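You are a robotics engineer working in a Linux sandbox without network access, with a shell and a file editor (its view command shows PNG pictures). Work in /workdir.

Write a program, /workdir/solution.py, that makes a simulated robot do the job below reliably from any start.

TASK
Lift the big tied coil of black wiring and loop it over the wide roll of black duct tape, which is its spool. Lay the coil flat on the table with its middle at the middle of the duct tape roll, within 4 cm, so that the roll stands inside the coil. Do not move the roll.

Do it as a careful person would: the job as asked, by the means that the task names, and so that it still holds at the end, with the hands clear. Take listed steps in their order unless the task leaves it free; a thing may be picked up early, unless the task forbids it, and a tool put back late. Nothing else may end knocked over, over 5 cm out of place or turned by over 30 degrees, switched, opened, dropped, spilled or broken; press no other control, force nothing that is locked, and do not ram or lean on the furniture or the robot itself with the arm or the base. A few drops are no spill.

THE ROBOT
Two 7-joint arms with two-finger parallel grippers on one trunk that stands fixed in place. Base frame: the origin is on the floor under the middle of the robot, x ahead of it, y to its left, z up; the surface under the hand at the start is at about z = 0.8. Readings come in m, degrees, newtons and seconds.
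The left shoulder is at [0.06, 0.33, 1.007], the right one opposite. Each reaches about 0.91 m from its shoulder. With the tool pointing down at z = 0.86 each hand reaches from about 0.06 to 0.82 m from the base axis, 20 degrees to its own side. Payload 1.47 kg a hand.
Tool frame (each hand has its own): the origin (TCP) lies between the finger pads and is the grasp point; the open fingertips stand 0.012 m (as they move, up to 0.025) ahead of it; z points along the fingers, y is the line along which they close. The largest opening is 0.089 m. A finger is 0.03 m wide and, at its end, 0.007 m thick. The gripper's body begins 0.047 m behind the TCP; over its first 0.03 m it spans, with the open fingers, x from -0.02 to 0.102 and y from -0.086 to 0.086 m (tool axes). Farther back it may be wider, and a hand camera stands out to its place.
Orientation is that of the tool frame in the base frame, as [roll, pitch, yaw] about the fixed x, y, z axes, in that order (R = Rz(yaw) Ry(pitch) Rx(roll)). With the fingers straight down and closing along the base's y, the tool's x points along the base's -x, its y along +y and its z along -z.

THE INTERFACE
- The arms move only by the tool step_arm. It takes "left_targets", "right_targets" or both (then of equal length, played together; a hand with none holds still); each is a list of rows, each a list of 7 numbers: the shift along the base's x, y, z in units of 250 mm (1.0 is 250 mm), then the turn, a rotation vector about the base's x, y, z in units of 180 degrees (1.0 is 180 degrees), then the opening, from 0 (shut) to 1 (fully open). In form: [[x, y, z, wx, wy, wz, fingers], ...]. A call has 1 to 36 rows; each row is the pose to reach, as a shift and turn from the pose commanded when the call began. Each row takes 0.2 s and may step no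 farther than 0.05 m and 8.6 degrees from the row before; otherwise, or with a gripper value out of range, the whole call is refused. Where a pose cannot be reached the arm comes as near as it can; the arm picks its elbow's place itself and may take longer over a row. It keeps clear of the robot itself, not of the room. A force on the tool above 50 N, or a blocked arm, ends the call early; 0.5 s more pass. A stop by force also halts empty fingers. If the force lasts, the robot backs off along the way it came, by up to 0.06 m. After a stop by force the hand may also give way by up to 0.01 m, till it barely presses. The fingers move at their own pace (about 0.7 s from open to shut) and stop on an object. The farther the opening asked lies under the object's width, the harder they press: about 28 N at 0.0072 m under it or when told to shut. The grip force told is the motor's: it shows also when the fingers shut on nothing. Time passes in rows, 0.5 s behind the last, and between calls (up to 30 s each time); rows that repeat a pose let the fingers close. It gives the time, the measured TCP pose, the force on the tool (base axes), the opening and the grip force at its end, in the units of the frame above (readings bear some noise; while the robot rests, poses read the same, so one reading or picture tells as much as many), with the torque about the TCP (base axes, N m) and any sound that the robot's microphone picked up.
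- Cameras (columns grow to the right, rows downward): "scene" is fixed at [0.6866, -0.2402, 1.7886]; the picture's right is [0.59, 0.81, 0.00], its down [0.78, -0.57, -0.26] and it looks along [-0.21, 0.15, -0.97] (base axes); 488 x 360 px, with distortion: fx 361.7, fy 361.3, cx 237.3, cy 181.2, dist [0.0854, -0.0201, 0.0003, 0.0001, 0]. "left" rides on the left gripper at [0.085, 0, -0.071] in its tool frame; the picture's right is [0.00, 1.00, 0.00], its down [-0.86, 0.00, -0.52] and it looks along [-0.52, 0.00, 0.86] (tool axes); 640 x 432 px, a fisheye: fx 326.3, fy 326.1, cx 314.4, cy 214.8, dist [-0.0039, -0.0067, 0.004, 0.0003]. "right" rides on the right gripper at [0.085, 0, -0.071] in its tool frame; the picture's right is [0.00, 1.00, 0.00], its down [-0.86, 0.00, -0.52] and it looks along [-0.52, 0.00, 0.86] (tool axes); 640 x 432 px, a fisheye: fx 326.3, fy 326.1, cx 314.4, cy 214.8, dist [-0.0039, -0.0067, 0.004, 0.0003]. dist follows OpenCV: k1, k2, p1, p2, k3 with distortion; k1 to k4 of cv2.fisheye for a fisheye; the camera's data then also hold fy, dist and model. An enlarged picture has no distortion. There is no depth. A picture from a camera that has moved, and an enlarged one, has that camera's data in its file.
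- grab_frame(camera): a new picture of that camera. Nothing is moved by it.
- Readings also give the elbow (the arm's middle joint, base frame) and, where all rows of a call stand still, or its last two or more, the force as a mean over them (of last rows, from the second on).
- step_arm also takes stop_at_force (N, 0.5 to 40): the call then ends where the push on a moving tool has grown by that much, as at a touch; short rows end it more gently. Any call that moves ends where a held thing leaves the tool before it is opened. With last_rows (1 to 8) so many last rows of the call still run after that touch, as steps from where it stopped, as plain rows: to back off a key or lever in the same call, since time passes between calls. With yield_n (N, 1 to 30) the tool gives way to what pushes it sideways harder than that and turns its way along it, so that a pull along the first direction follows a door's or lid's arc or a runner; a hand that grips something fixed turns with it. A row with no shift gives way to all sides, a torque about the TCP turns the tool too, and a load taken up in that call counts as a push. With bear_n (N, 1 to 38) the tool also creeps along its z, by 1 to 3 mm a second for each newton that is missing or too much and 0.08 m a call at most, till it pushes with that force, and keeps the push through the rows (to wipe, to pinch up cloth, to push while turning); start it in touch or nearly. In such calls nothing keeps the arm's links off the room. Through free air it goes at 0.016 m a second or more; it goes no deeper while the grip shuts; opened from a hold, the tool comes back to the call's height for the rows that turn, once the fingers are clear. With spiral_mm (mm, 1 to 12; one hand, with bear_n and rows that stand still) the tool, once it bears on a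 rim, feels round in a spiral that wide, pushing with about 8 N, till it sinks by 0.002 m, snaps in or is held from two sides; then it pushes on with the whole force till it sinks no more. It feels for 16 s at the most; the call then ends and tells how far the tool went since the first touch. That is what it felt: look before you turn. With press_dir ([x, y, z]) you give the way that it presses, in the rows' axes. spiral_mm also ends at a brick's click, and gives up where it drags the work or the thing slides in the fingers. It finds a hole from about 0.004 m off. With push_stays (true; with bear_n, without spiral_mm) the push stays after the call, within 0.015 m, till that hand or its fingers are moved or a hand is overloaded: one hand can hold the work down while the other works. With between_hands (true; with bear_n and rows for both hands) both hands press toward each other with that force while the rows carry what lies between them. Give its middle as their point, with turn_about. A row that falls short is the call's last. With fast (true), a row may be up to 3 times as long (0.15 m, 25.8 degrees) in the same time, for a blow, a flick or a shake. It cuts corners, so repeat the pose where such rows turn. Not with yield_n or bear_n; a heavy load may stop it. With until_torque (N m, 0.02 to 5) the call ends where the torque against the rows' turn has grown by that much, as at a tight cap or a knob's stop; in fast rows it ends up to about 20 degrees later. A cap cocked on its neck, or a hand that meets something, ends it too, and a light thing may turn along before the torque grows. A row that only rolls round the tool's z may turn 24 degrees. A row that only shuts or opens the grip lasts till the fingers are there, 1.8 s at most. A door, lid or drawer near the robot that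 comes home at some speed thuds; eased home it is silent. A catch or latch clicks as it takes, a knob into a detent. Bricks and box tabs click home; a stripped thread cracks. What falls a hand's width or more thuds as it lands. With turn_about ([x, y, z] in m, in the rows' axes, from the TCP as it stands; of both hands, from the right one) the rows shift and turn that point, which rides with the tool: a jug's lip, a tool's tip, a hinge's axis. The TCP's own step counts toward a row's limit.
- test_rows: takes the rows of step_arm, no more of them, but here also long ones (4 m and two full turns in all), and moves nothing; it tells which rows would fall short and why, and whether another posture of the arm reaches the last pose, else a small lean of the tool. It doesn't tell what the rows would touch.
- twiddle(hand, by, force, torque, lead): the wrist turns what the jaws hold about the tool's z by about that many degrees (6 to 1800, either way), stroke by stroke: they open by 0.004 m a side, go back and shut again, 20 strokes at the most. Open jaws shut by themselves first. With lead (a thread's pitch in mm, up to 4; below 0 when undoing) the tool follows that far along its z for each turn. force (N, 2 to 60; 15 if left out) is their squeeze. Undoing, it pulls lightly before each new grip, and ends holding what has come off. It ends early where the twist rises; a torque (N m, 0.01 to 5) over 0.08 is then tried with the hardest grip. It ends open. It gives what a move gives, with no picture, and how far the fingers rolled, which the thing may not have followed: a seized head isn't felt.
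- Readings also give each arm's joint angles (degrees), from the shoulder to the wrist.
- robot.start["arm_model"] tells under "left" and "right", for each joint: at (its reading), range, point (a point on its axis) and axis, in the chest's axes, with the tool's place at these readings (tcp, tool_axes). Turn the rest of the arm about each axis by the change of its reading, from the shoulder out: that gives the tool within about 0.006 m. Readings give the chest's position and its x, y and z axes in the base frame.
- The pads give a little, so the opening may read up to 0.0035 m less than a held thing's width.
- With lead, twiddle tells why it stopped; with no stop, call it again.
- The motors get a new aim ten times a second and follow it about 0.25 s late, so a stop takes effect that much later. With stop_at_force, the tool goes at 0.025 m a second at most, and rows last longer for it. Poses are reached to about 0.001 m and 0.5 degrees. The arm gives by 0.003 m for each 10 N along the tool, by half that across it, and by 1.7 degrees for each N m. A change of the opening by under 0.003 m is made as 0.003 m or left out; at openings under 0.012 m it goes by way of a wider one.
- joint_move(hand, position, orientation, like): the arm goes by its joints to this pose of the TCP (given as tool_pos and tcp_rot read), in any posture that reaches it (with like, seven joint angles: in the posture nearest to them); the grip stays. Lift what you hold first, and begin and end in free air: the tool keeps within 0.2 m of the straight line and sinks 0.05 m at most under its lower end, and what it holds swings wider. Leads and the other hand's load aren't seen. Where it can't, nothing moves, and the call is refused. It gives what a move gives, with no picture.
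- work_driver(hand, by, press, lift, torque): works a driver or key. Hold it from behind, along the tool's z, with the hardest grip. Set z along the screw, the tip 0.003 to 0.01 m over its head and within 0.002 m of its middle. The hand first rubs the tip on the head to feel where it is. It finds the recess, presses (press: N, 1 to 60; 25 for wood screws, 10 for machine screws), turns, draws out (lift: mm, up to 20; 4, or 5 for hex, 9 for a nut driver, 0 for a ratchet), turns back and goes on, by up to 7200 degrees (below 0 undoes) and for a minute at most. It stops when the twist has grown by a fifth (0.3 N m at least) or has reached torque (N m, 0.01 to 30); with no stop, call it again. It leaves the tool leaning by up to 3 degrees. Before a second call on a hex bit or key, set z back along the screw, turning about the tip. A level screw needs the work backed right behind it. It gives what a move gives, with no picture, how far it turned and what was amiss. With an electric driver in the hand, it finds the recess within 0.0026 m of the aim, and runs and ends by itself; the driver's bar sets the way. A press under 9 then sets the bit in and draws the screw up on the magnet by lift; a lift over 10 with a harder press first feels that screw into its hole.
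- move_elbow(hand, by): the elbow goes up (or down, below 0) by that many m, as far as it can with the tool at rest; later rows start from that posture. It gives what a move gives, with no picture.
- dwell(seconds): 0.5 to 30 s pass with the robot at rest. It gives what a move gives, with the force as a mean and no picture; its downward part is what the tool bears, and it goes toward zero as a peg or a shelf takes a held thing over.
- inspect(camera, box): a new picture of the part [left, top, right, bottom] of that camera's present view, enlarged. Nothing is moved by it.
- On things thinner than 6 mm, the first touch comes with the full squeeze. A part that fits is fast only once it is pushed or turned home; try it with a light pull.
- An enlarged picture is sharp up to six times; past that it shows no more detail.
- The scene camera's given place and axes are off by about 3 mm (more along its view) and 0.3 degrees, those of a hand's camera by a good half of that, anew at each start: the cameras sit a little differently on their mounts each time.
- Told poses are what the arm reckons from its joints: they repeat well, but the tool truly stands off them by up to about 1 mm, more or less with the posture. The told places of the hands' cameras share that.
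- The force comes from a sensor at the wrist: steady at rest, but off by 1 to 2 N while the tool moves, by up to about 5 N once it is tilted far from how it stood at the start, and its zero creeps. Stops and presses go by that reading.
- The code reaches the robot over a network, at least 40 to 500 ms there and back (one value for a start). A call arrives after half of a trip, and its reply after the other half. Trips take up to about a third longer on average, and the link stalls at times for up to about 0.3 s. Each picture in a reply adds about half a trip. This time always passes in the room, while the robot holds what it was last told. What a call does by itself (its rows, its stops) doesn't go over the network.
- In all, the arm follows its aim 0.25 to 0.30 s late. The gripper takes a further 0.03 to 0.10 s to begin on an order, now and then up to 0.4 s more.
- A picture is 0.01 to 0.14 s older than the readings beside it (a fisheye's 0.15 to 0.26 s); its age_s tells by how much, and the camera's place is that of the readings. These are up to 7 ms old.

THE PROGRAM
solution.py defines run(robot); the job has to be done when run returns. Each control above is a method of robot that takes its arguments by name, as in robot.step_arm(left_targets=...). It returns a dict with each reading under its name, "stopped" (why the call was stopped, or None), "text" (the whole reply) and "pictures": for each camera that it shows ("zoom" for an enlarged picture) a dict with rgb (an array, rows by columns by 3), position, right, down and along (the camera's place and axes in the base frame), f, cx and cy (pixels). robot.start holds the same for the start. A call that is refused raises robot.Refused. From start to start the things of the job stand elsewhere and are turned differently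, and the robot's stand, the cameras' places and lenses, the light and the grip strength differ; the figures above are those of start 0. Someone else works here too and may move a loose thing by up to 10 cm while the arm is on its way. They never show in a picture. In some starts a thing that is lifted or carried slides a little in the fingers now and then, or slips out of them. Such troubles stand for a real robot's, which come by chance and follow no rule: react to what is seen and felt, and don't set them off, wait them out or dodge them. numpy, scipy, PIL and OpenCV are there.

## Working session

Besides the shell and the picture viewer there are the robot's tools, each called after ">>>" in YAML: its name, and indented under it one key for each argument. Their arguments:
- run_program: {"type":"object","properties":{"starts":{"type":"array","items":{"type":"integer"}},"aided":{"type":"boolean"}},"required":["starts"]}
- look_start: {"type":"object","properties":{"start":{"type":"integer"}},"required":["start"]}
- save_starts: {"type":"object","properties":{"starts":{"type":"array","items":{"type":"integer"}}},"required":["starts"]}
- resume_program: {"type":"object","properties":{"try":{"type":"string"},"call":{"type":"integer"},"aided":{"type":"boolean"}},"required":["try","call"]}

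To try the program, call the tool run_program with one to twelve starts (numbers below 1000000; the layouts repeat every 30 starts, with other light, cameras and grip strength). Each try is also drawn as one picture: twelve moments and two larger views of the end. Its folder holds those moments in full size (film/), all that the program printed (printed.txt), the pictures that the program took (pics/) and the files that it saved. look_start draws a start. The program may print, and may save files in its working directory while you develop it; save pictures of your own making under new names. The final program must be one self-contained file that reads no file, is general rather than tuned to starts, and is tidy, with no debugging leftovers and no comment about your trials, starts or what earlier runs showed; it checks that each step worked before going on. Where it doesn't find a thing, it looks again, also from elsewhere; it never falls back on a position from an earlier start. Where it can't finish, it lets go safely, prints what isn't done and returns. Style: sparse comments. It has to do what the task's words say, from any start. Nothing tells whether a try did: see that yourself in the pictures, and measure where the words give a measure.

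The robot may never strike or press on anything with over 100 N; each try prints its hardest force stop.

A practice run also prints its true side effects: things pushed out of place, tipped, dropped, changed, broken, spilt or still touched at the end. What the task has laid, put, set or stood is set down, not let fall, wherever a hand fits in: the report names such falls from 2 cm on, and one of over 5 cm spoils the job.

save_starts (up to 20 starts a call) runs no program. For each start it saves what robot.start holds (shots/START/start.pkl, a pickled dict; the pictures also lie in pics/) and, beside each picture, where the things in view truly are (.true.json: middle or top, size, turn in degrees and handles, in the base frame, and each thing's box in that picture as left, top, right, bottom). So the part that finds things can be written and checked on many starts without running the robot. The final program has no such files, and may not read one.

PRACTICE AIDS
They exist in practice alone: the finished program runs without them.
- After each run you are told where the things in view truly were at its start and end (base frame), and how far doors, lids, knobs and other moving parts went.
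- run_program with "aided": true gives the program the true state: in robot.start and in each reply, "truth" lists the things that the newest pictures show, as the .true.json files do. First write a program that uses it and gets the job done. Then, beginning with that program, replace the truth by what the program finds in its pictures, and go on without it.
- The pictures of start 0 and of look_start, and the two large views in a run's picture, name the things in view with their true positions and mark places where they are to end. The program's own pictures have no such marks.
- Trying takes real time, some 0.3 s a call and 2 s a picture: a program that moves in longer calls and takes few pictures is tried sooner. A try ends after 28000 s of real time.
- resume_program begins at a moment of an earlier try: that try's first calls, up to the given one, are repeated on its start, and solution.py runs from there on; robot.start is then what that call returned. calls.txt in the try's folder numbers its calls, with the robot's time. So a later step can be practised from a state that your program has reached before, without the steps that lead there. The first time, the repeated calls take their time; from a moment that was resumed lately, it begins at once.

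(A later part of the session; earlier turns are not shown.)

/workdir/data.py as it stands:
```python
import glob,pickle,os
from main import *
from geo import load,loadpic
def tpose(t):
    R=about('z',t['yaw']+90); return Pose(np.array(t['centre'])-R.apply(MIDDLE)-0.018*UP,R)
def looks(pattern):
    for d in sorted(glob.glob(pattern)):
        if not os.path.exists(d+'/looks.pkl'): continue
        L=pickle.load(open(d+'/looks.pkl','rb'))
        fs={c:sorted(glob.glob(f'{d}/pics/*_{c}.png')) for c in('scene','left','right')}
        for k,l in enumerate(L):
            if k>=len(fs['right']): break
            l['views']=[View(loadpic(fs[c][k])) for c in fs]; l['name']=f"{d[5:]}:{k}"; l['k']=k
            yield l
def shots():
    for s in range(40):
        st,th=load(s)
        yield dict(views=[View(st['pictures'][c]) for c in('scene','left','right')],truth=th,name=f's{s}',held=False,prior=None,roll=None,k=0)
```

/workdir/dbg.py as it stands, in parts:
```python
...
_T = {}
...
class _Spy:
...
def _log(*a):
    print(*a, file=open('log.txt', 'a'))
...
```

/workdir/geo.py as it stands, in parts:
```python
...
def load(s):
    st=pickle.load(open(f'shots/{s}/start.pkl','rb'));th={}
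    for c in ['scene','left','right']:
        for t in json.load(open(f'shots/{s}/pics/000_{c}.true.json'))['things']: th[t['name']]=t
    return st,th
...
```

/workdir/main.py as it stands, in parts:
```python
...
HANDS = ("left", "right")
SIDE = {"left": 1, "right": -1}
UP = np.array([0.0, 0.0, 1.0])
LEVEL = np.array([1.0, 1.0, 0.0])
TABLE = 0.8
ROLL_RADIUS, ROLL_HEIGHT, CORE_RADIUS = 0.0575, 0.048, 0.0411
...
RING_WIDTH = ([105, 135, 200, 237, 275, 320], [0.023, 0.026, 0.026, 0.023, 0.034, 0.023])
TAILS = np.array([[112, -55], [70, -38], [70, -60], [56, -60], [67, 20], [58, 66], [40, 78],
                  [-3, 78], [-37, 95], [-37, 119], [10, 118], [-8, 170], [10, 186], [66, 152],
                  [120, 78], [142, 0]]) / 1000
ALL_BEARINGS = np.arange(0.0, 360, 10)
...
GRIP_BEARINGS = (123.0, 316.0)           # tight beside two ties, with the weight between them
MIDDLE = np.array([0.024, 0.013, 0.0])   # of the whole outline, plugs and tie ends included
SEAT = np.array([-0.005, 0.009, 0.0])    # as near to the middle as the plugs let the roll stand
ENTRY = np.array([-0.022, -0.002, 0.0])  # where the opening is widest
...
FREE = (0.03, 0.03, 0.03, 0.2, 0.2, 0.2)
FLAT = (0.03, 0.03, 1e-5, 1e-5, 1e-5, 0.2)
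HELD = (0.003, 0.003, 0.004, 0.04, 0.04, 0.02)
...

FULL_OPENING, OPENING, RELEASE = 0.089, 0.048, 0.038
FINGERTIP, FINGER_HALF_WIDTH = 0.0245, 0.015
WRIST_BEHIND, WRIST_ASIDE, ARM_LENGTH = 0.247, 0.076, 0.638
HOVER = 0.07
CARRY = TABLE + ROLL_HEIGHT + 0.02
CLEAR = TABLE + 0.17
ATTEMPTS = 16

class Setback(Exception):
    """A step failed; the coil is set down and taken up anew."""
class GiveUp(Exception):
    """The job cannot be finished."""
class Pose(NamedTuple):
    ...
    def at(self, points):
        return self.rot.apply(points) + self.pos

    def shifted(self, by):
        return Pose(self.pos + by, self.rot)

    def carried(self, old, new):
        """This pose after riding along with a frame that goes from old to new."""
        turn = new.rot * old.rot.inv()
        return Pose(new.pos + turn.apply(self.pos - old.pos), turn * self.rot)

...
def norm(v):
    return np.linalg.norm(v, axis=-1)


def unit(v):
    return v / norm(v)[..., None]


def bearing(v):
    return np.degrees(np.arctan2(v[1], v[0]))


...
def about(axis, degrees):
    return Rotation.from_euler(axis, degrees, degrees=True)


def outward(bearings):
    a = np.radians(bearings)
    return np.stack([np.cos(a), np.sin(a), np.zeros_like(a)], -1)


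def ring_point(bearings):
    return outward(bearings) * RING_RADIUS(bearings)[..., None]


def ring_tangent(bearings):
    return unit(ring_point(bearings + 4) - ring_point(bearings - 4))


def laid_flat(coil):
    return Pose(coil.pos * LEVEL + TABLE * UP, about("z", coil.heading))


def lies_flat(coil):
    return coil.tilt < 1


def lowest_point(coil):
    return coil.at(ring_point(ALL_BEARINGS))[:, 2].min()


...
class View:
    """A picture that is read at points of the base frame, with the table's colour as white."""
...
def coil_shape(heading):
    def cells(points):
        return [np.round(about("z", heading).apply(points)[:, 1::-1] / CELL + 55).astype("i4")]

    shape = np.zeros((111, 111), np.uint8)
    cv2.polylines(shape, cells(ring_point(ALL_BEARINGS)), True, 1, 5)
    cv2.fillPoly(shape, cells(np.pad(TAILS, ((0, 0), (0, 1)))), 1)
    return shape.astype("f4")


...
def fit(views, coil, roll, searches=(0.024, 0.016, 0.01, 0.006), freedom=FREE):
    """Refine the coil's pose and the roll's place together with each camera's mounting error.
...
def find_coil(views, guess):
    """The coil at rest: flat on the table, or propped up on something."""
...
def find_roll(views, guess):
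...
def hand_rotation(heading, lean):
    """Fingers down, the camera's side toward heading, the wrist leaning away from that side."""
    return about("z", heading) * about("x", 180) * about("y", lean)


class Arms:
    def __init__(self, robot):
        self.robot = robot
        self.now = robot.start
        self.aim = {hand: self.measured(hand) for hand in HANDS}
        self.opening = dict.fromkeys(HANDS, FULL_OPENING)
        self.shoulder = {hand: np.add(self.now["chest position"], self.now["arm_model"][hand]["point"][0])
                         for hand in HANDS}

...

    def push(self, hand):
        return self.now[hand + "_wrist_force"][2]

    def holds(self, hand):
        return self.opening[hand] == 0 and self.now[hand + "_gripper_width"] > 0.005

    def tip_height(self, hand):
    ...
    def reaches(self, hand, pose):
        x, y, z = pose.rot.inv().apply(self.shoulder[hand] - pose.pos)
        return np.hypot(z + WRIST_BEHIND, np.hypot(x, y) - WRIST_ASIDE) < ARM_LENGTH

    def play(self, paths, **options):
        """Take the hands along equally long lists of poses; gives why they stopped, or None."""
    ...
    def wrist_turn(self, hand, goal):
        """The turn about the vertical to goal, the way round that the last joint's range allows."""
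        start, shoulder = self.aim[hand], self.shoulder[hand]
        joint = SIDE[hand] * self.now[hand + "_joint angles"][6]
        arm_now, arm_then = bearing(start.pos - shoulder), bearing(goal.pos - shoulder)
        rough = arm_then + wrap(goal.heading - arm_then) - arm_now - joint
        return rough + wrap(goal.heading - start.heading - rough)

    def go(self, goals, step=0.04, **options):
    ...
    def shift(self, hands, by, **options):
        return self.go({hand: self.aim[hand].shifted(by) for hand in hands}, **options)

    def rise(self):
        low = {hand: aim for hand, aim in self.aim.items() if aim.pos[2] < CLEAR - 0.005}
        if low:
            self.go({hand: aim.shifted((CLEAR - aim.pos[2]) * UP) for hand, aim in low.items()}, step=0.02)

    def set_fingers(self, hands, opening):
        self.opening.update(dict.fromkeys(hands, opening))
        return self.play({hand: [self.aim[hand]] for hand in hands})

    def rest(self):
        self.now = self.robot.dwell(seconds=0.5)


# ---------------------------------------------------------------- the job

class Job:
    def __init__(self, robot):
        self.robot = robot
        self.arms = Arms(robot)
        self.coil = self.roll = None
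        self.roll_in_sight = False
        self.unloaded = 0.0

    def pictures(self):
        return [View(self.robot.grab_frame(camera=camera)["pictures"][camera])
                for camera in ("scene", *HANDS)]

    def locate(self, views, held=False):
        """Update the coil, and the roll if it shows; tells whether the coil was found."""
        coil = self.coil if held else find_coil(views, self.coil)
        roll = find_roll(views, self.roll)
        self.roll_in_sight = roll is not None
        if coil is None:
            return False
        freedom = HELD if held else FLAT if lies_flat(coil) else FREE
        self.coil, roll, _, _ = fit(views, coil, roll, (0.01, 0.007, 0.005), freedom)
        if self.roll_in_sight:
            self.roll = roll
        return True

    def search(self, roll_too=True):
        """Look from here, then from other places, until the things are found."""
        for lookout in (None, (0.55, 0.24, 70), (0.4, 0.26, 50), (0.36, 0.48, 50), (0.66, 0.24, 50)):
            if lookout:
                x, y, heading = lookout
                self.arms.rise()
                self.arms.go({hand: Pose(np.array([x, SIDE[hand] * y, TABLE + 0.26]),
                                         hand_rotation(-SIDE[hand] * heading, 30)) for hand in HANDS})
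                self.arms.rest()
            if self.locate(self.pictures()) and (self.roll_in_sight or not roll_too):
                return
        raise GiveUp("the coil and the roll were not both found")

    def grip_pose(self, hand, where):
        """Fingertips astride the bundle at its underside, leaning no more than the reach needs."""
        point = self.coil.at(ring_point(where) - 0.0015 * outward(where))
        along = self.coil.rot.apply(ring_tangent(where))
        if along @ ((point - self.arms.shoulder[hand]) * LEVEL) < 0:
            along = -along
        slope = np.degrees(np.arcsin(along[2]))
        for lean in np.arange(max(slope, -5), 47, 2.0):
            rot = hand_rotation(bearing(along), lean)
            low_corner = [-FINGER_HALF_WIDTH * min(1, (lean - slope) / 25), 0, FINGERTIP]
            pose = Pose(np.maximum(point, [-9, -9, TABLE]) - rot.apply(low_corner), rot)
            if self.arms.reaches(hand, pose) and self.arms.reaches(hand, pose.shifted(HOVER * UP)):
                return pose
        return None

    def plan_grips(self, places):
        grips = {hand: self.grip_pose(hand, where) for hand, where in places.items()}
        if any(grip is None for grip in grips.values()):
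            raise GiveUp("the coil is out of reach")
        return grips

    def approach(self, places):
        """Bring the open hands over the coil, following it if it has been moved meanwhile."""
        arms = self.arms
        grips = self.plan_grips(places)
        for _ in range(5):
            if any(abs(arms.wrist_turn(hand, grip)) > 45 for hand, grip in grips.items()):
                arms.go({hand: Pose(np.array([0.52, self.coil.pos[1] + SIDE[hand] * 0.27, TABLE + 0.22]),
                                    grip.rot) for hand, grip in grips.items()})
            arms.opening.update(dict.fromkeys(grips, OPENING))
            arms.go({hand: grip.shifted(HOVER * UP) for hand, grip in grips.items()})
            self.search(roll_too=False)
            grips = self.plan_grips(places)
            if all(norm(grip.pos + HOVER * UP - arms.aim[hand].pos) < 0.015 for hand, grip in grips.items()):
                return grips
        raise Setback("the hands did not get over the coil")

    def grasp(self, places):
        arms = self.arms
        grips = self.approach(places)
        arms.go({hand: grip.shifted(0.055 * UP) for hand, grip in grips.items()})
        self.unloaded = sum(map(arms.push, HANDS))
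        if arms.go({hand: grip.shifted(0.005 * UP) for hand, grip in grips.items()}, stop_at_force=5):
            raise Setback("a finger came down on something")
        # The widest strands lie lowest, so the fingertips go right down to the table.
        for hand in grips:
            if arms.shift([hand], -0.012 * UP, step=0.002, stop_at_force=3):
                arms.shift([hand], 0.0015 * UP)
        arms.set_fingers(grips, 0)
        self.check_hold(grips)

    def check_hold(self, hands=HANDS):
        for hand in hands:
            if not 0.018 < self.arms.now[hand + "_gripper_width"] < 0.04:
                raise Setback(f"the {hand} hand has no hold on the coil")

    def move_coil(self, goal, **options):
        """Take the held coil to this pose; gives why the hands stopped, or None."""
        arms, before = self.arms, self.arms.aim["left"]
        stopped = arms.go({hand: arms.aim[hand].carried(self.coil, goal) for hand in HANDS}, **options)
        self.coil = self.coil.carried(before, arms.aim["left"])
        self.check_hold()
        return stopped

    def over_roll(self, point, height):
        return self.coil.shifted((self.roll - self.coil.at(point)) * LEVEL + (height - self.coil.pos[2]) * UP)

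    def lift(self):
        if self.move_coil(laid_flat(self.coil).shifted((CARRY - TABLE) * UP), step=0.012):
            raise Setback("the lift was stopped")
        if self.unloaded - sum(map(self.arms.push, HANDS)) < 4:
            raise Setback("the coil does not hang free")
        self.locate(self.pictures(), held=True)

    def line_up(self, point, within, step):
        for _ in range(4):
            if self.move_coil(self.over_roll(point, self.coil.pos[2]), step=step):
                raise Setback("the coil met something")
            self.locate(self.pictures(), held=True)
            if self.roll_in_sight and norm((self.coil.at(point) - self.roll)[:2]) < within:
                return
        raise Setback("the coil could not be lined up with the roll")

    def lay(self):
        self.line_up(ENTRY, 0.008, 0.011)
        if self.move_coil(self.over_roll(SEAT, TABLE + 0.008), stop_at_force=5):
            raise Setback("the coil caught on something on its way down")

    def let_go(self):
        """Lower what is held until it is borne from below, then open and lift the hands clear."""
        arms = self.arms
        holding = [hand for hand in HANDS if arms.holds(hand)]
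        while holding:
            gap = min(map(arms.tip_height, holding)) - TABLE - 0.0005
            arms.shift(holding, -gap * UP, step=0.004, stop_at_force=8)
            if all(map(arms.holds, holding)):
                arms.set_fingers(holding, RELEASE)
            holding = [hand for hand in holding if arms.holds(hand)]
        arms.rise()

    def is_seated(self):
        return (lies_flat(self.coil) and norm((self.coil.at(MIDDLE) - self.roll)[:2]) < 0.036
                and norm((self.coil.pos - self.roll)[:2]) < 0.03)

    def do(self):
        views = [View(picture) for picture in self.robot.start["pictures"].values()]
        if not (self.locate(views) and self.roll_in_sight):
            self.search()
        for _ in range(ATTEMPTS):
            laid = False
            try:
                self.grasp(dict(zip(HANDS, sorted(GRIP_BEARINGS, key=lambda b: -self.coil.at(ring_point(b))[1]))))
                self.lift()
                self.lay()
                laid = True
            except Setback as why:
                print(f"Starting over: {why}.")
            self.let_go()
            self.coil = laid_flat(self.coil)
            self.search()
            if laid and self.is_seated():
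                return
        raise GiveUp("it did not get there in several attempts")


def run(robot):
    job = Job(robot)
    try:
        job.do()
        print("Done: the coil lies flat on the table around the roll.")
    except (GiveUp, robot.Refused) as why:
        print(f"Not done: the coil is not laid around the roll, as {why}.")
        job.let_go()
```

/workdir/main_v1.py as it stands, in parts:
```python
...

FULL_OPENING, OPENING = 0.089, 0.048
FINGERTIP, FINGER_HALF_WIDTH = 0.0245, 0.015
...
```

View /workdir/runs/012_start14/film.png

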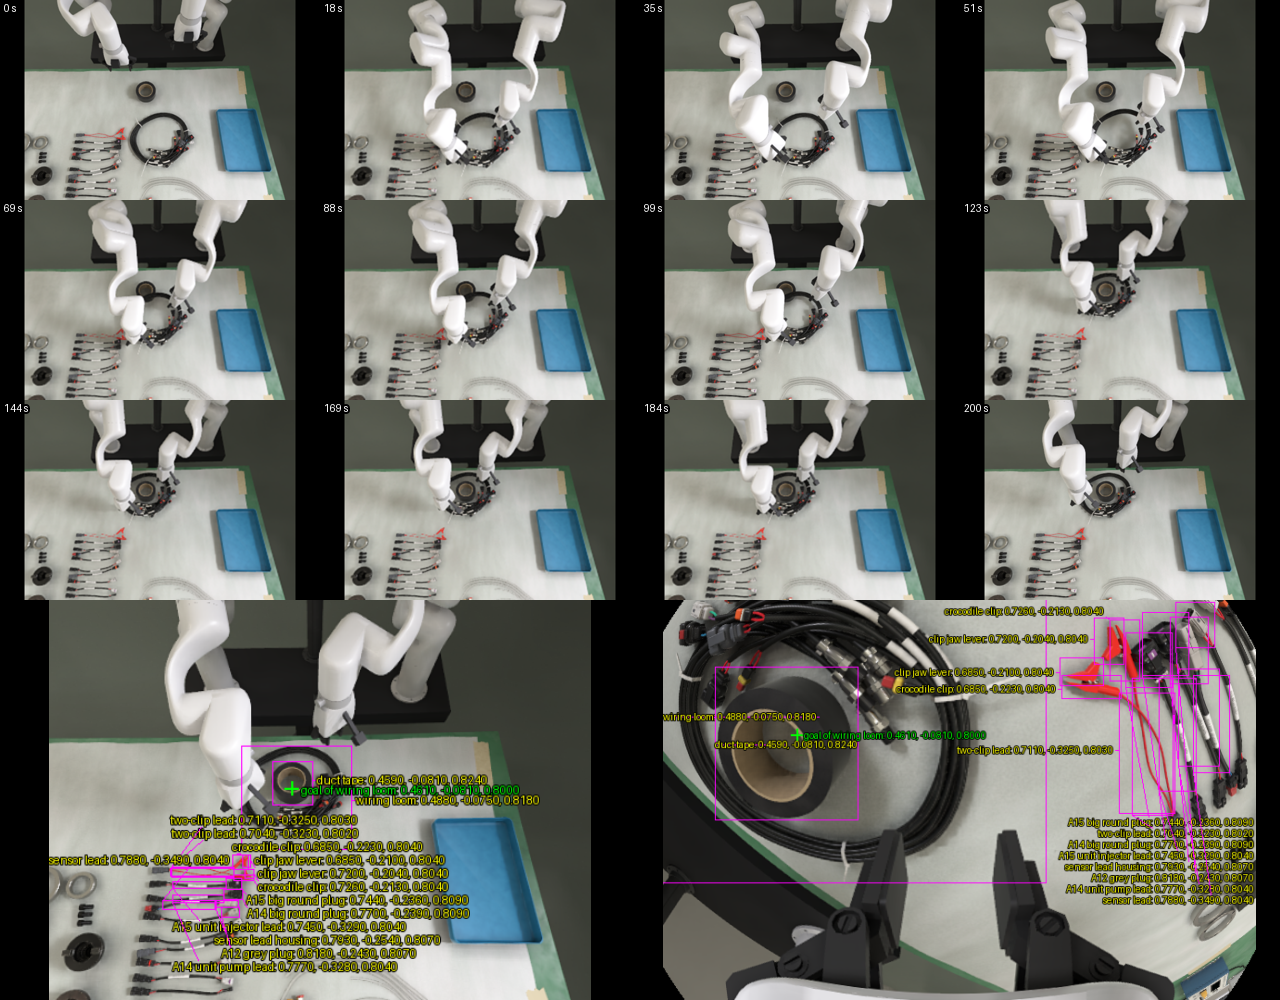

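```bash
cd /workdir && grep -h -E "SHORT|block" runs/01[12]*/log.txt | cut -c1-130 | head; python3 - <<'EOF'
s=open('main.py').read()
s=s.replace('FULL_OPENING, OPENING, RELEASE = 0.089, 0.048, 0.038','FULL_OPENING, OPENING = 0.089, 0.048')
s=s.replace('''MIDDLE = np''','''SLIDE_BEARINGS = np.r_[123:219:12, 250:317:11].astype(float)
MIDDLE = np''',1)
a=s.index('    def rise(self):'); b=s.index('# ---------------------------------------------------------------- the job')
s=s[:a]+'''    def rise(self):
        for _ in range(3):
            goals = {hand: aim.shifted((CLEAR - aim.pos[2]) * UP)
                     for hand, aim in self.aim.items() if aim.pos[2] < CLEAR - 0.02}
            if not goals or not self.go(goals, step=0.02):
                return

    def set_fingers(self, openings):
        if openings:
            self.opening.update(openings)
            self.play({hand: [self.aim[hand]] for hand in openings})


'''+s[b:]
s=s.replace('''    def holds(self, hand):
        return self.opening[hand] == 0 and self.now[hand + "_gripper_width"] > 0.005
''','''    def width(self, hand):
        return self.now[hand + "_gripper_width"]

    def holds(self, hand):
        return self.opening[hand] == 0 and self.width(hand) > 0.005
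''')
s=s.replace('''    def push(self, hand):
        return self.now[hand + "_wrist_force"][2]
''','''    def load(self):
        return -sum(self.now[hand + "_wrist_force"][2] for hand in HANDS)
''')
a=s.index('class Job:')
s=s[:a]+'''class Job:
    def __init__(self, robot):
        self.robot = robot
        self.arms = Arms(robot)
        self.coil = self.roll = None
        self.roll_in_sight = False
        self.tare = 0.0

    def pictures(self):
        return [View(self.robot.grab_frame(camera=camera)["pictures"][camera])
                for camera in ("scene", *HANDS)]

    def locate(self, views, held=False):
        """Update the coil, and the roll if it shows; tells whether the coil was found."""
        coil = self.coil if held else find_coil(views, self.coil)
        if coil is None:
            return False
        freedom = HELD if held else FLAT if lies_flat(coil) else FREE
        self.coil, roll, _, _ = fit(views, coil, find_roll(views, self.roll), (0.01, 0.007, 0.005), freedom)
        self.roll_in_sight = roll is not None
        if self.roll_in_sight:
            self.roll = roll
        return True

    def search(self, roll_too=True):
        """Look from here, then from other places, until the things are found."""
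        for lookout in (None, *LOOKOUTS):
            if lookout:
                self.arms.rise()
                self.arms.go({hand: overhead(hand, *lookout) for hand in HANDS})
                self.robot.dwell(seconds=0.5)
            if self.locate(self.pictures()) and (self.roll_in_sight or not roll_too):
                return
        raise GiveUp("the coil and the roll were not both found")

    def off_roll(self, points):
        """How near these points come to the roll's axis."""
        return np.min(norm((points - self.roll) * LEVEL))

    def grip_pose(self, hand, coil, where):
        """Fingertips astride the bundle at its underside, leaning no more than the reach needs.

        None where the place is out of reach or the roll leaves no room for a finger.
        """
        point = coil.at(ring_point(where) - 0.0015 * outward(where))
        point[2] = max(point[2], TABLE)
        along = coil.rot.apply(ring_tangent(where))
        if along @ ((point - self.arms.shoulder[hand]) * LEVEL) < 0:
            along = -along
        slope = np.degrees(np.arcsin(along[2]))
        for lean in np.arange(max(slope, -5), MOST_LEAN, 2.0):
            rot = hand_rotation(bearing(along), lean)
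            low_corner = [-FINGER_HALF_WIDTH * min(1, (lean - slope) / 25), 0, FINGERTIP]
            pose = Pose(point - rot.apply(low_corner), rot)
            if self.arms.reaches(hand, pose) and self.arms.reaches(hand, pose.shifted(HOVER * UP)):
                room = self.off_roll(pose.at([[0, -KNUCKLE, 0], [0, KNUCKLE, 0]])) - ROLL_RADIUS
                return pose if room > 0.012 or not lies_flat(coil) else None
        return None

    def plan_grips(self, coil, places):
        grips = {hand: self.grip_pose(hand, coil, where) for hand, where in places.items()}
        return grips if all(grips.values()) else None

    def approach(self, places):
        """Bring the open hands over these places, following the coil if it is moved meanwhile."""
        arms = self.arms
        for looks in range(6):
            grips = self.plan_grips(self.coil, places)
            if not grips:
                break
            hovers = {hand: grip.shifted(HOVER * UP) for hand, grip in grips.items()}
            if looks and all(norm(hovers[hand].pos - arms.aim[hand].pos) < 0.015 for hand in grips):
                return grips
            if any(abs(arms.wrist_turn(hand, grip)) > 45 for hand, grip in grips.items()):
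                arms.go({hand: Pose(np.array([0.52, self.coil.pos[1] + SIDE[hand] * 0.27, TABLE + 0.22]),
                                    grip.rot) for hand, grip in grips.items()})
            arms.opening.update(dict.fromkeys(grips, OPENING))
            arms.go(hovers)
            self.search(roll_too=False)
        raise Setback("the hands did not get over the coil")

    def grasp(self, places):
        arms = self.arms
        grips = self.approach(places)
        arms.go({hand: grip.shifted(0.055 * UP) for hand, grip in grips.items()})
        self.tare = arms.load()
        if arms.go({hand: grip.shifted(0.005 * UP) for hand, grip in grips.items()}, stop_at_force=5):
            raise Setback("a finger came down on something")
        # The bundle is widest at its foot, so the fingertips go right down to the table.
        for hand in grips:
            if arms.shift([hand], -0.012 * UP, step=0.002, stop_at_force=3):
                arms.shift([hand], 0.0015 * UP)
        arms.set_fingers(dict.fromkeys(grips, 0))
        self.check_hold(grips)

    def check_hold(self, hands):
        for hand in hands:
            if not 0.018 < self.arms.width(hand) < 0.04:
                raise Setback(f"the {hand} hand has no hold on the coil")

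    def move_coil(self, goal, **options):
        arms, before = self.arms, self.arms.aim["left"]
        stopped = arms.go({hand: arms.aim[hand].carried(self.coil, goal) for hand in HANDS}, **options)
        self.coil = self.coil.carried(before, arms.aim["left"])
        self.check_hold(HANDS)
        if stopped:
            raise Setback("the coil met something on its way")

    def over_roll(self, point):
        """The coil's pose with this point of it over the roll's middle."""
        return self.coil.shifted((self.roll - self.coil.at(point)) * LEVEL)

    def lift(self, height):
        self.move_coil(laid_flat(self.coil).shifted(height * UP), step=0.012)
        self.locate(self.pictures(), held=True)

    def line_up(self):
        """Carry the coil's opening over the roll, peering round if the roll doesn't show there."""
        peeks = list(0.07 * outward(np.array([330.0, 90.0, 210.0])))
        point = ENTRY
        for _ in range(7):
            self.move_coil(self.over_roll(point), step=0.011)
            self.locate(self.pictures(), held=True)
            if self.roll_in_sight and self.off_roll(self.coil.at(ENTRY)) < 0.008:
                return
            point = ENTRY if self.roll_in_sight or not peeks else ENTRY + peeks.pop()
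        raise Setback("the coil could not be lined up with the roll")

    def loop_over(self):
        self.grasp(lifting_places(self.coil))
        self.lift(ROLL_HEIGHT + 0.02)
        if self.arms.load() - self.tare < 4 or lowest_point(self.coil) < TABLE + ROLL_HEIGHT + 0.003:
            raise Setback("the coil does not hang clear of the roll")
        self.line_up()
        gap = min(lowest_point(self.coil), *map(self.arms.tip_height, HANDS)) - TABLE
        self.move_coil(self.over_roll(SEAT).shifted((0.006 - gap) * UP), stop_at_force=5)

    def centre(self):
        self.grasp(lifting_places(self.coil))
        self.lift(0.01)
        self.move_coil(self.over_roll(SEAT), stop_at_force=5)

    def plan_slide(self):
        """The shortest pull or push through the coil's middle after which both hands can take it."""
        outline = np.r_[ring_point(ALL_BEARINGS), TAILS]
        least_gap = min(self.off_roll(self.coil.at(outline)), ROLL_RADIUS + 0.025)
        ways = []
        for where in SLIDE_BEARINGS:
            hands = HANDS if self.coil.at(ring_point(where))[1] > 0 else HANDS[::-1]
            hand = next((hand for hand in hands if self.grip_pose(hand, self.coil, where)), None)
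            if hand:
                ways += [(hand, where, sign * self.coil.rot.apply(outward(where))) for sign in (1, -1)]
        for length in np.arange(0.025, 0.2, 0.01):
            ways = [way for way in ways if self.off_roll(self.coil.at(outline) + length * way[2]) > least_gap]
            for hand, where, direction in ways:
                short_of_it = self.coil.shifted((length - 0.015) * direction)
                if self.plan_grips(short_of_it, lifting_places(short_of_it)):
                    return hand, where, length * direction * LEVEL
        raise GiveUp("the hands cannot get at the coil")

    def slide(self):
        hand, where, by = self.plan_slide()
        self.arms.go({other: overhead(other, *ASIDE) for other in HANDS if other != hand})
        self.grasp({hand: where})
        self.arms.shift([hand], 0.004 * UP)
        if self.arms.shift([hand], by, stop_at_force=12):
            raise Setback("the coil did not slide freely")

    def let_go(self):
        """Lower what is held until it is borne from below, then open and lift the hands clear."""
        arms = self.arms
        for _ in range(4):
            holding = [hand for hand in HANDS if arms.holds(hand)]
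            if not holding:
                break
            gap = min(map(arms.tip_height, holding)) - TABLE
            stopped = arms.shift(holding, (0.0005 - gap) * UP, step=0.004, stop_at_force=8)
            if "left the tool" not in (stopped or ""):
                break
        arms.set_fingers({hand: min(arms.width(hand) + 0.012, FULL_OPENING)
                          for hand in HANDS if arms.opening[hand] == 0})
        arms.rise()

    def is_looped(self):
        return lies_flat(self.coil) and self.off_roll(self.coil.pos) < 0.1

    def is_seated(self):
        return self.is_looped() and self.off_roll(self.coil.at(MIDDLE)) < 0.035

    def do(self):
        views = [View(picture) for picture in self.robot.start["pictures"].values()]
        if not (self.locate(views) and self.roll_in_sight):
            self.search()
        for _ in range(ATTEMPTS):
            try:
                if not self.plan_grips(self.coil, lifting_places(self.coil)):
                    self.slide()
                elif self.is_looped():
                    self.centre()
                else:
                    self.loop_over()
            except Setback as why:
                print(f"Setting the coil down: {why}.")
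            self.let_go()
            self.coil = laid_flat(self.coil)
            self.search()
            if self.is_seated():
                return
        raise GiveUp("it did not get there in several attempts")


'''+s[s.index('def run(robot)'):]
s=s.replace('''class Arms:''','''def overhead(hand, x, y, inward):
    """A pose high over the table on the hand's own side, the camera's side turned inward."""
    return Pose(np.array([x, SIDE[hand] * y, TABLE + 0.26]), hand_rotation(-SIDE[hand] * inward, 30))


class Arms:''')
s=s.replace('''def lowest_point(''','''def lifting_places(coil):
    return dict(zip(HANDS, sorted(GRIP_BEARINGS, key=lambda where: -coil.at(ring_point(where))[1])))


def lowest_point(''')
s=s.replace('FINGERTIP, FINGER_HALF_WIDTH = 0.0245, 0.015','FINGERTIP, FINGER_HALF_WIDTH, KNUCKLE = 0.0245, 0.015, 0.04')
s=s.replace('CARRY = TABLE + ROLL_HEIGHT + 0.02\n','')
s=s.replace('HOVER = 0.07\n','MOST_LEAN = 43\nHOVER = 0.07\n')
s=s.replace('ATTEMPTS = 16','ASIDE = (0.38, 0.46, 50)\nLOOKOUTS = ((0.55, 0.24, 70), (0.42, 0.26, 50), ASIDE, (0.66, 0.24, 50))\nATTEMPTS = 20')
s=s.replace('''TAILS = np.array([[112, -55], [70, -38], [70, -60], [56, -60], [67, 20], [58, 66], [40, 78],
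                  [-3, 78], [-37, 95], [-37, 119], [10, 118], [-8, 170], [10, 186], [66, 152],
                  [120, 78], [142, 0]]) / 1000''','''TAILS = np.array([[112, 70, 70, 56, 67, 58, 40, -3, -37, -37, 10, -8, 10, 66, 120, 142],
                  [-55, -38, -60, -60, 20, 66, 78, 78, 95, 119, 118, 170, 186, 152, 78, 0],
                  [0] * 16]).T / 1000''')
s=s.replace('cells(np.pad(TAILS, ((0, 0), (0, 1))))','cells(TAILS)')
open('main.py','w').write(s)
EOF
python3 - <<'EOF'
import time
from data import *
# which displacements of the coil would need a slide, and is there a plan for them?
rng=np.random.default_rng(0)
n=k=bad=0
for s in range(30):
    st,th=load(s)
    class R: start=st
    j=Job(R); c0=tpose(th['wiring loom']); j.roll=np.array(th['duct tape']['centre'])*LEVEL+TABLE*UP
    assert j.plan_grips(c0,lifting_places(c0)),s
    for a in range(0,360,45):
        j.coil=Pose(c0.pos+0.1*outward(float(a)),about('z',c0.heading+rng.uniform(-20,20)))
        if j.off_roll(j.coil.at(np.r_[ring_point(ALL_BEARINGS),TAILS]))<0.072: continue
        n+=1
        if not j.plan_grips(j.coil,lifting_places(j.coil)):
            k+=1;t=time.time()
            try:
                h,w,by=j.plan_slide()
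                if s in(3,7,20,23): print(s,a,h,w,by.round(3),'%.1f'%(time.time()-t))
            except GiveUp: bad+=1;print(s,a,'NO PLAN',j.coil.pos,j.coil.heading)
print(n,k,bad)
EOF
```

```text
#17 t34.9 [590.2 114.  968.9] F[-0.2 0.1 0.0] w38.0 | [780.3 -99.8 961.7] F[-0.1 -0.3 -0.5] w0.0 T[0.698 0.005 0.818] y-1 t0 R[0.4
#17 t32.6 [547.9 116.1 970.2] F[-0.3 -0.1 -0.6] w0.0 | [ 724.4 -104.7  961.1] F[-0.5 -0.1 0.0] w38.4 T[0.654 0.007 0.818] y-2 t0 R
3 0 left 159.0 [-0.091  0.027  0.   ] 0.3
3 45 left 171.0 [-0.044  0.011  0.   ] 0.1
3 90 left 171.0 [-0.064 -0.012  0.   ] 0.1
3 315 left 123.0 [-0.012  0.022  0.   ] 0.0
7 0 right 123.0 [-0.108 -0.063  0.   ] 0.2
7 270 right 123.0 [-0.091 -0.026  0.   ] 0.2
7 315 right 207.0 [-0.041  0.074 -0.   ] 0.1
17 90 NO PLAN [0.726 0.092 0.8  ] 18.363105707897688
20 315 left 316.0 [-0.039  0.023  0.   ] 0.1
23 0 left 316.0 [-0.053  0.038  0.   ] 0.1
23 225 right 123.0 [ 0.021 -0.028  0.   ] 0.0
187 52 1
```

```bash
cd /workdir && python3 - <<'EOF'
s=open('main.py').read()
a=s.index('    def plan_slide('); b=s.index('    def slide(')
s=s[:a]+'''    def plan_slide(self):
        """A short one-handed pull or push, about through the coil's middle, that lets both hands at it."""
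        outline = self.coil.at(np.r_[ring_point(ALL_BEARINGS), TAILS])
        least_gap = min(self.off_roll(outline), ROLL_RADIUS + 0.025)
        holds = [(hand, where) for hand in HANDS for where in SLIDE_BEARINGS
                 if self.grip_pose(hand, self.coil, where)]
        holds.sort(key=lambda hold: -SIDE[hold[0]] * self.coil.at(ring_point(hold[1]))[1])
        for angles in ((0, 180), (25, -25, 155, -155)):
            ways = [(hand, where, self.coil.rot.apply(outward(where + angle)) * LEVEL)
                    for hand, where in holds for angle in angles]
            for length in np.arange(0.025, 0.2, 0.01):
                ways = [way for way in ways if self.off_roll(outline + length * way[2]) > least_gap]
                for hand, where, direction in ways:
                    nearly = self.coil.shifted((length - 0.015) * direction)
                    if self.plan_grips(nearly, lifting_places(nearly)):
                        return hand, where, length * direction
        raise GiveUp("the hands cannot get at the coil")

'''+s[b:]
open('main.py','w').write(s)
from geo import load
L={}
for i in range(30):
    st,th=load(i); L[tuple(round(v,2) for v in th['duct tape']['centre'][:2])+(round(th['wiring loom']['centre'][0],2),)]=i
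    L[i]=th['duct tape']['centre'][:2]+th['wiring loom']['centre'][:2]
open('layouts.py','w').write('\n_LAY='+repr([L[i] for i in range(30)])+'\n')
print([(i,L[i]) for i in (7,15,16,17,18,19,20,21,22,23,24,25,26,27,28,29)])
EOF
cat > harness.py <<'EOF'

def _layout():
    v=np.array(_T['duct tape']['centre'][:2]+_T['wiring loom']['centre'][:2])
    return int(np.argmin(norm(np.array(_LAY)-v)))
def run(robot):
    robot=_Spy(robot); job=Job(robot); arms=job.arms
    kind,*arg=SCEN[_layout()]; print('SCENARIO',kind,arg)
    loc=job.locate; cnt=[0]
    if kind=='push':   # really put the coil elsewhere first
        job.locate([View(p) for p in robot.start['pictures'].values()])
        ps=job.plan_slide; job.plan_slide=lambda:(arg[0],float(arg[1]),np.array(arg[2]))
        job.slide(); job.let_go(); job.plan_slide=ps
        arms.go({h:overhead(h,0.45,0.2,20) for h in HANDS}); _log('---- set up')
        job.coil=None; robot.start=dict(robot.start,pictures={c:robot.grab_frame(camera=c)['pictures'][c] for c in('scene',*HANDS)})
    if kind=='coil':   # belief about the coil is stale after look number arg[0]
        def f(views,held=False):
            ok=loc(views,held)
            if cnt[0]<=arg[0]: job.coil=job.coil.shifted(np.array(arg[1]))
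            cnt[0]+=1; return ok
        job.locate=f
    if kind=='roll':
        def f(views,held=False):
            ok=loc(views,held)
            if cnt[0]<=arg[0] and job.roll_in_sight: job.roll=job.roll+arg[1]
            cnt[0]+=1; return ok
        job.locate=f
    if kind=='drop':   # open one hand after so much of the carry, going on for two more rows
        lu=job.line_up; todo=list(arg)
        def g():
            if not todo: return lu()
            hand,left=todo.pop(0)
            d=job.over_roll(ENTRY).pos-job.coil.pos
            job.move_coil(job.coil.shifted(d-left*unit(d)),step=0.011)
            arms.set_fingers({hand:0.034})
            arms.shift(HANDS,0.016*unit(d),step=0.011)
            raise Setback('made to slip')
        job.line_up=g
    try: job.do(); print('done')
    except GiveUp as e: print('GIVEUP',e); job.let_go()
EOF
cat > scen.py <<'EOF'
SCEN={15:('push','left',171,[0.1,-0.01,0]), 16:('coil',0,[-0.06,0.08,0]), 18:('coil',1,[-0.03,0.04,0]), 19:('roll',2,[-0.09,-0.04,0]),
      7:('drop',('right',0.2),('left',0.14),('left',0.06)), 21:('drop',('left',0.19),('right',0.1),('right',0.055))}
EOF
cat main.py dbg.py layouts.py harness.py scen.py > solution.py
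```

```text
[(7, [0.465, -0.003, 0.716, -0.043]), (15, [0.428, -0.104, 0.7, 0.005]), (16, [0.378, 0.115, 0.65, 0.006]), (17, [0.512, 0.087, 0.75, 0.005]), (18, [0.417, -0.15, 0.7, 0.005]), (19, [0.467, 0.013, 0.75, -0.045]), (20, [0.448, -0.005, 0.693, -0.01]), (21, [0.415, -0.011, 0.7, -0.045]), (22, [0.479, -0.012, 0.75, 0.006]), (23, [0.436, 0.068, 0.675, 0.009]), (24, [0.424, -0.182, 0.7, 0.005]), (25, [0.411, -0.121, 0.7, 0.005]), (26, [0.474, -0.12, 0.75, 0.005]), (27, [0.367, -0.066, 0.65, 0.055]), (28, [0.41, 0.102, 0.7, 0.006]), (29, [0.374, -0.148, 0.65, -0.045])]
```

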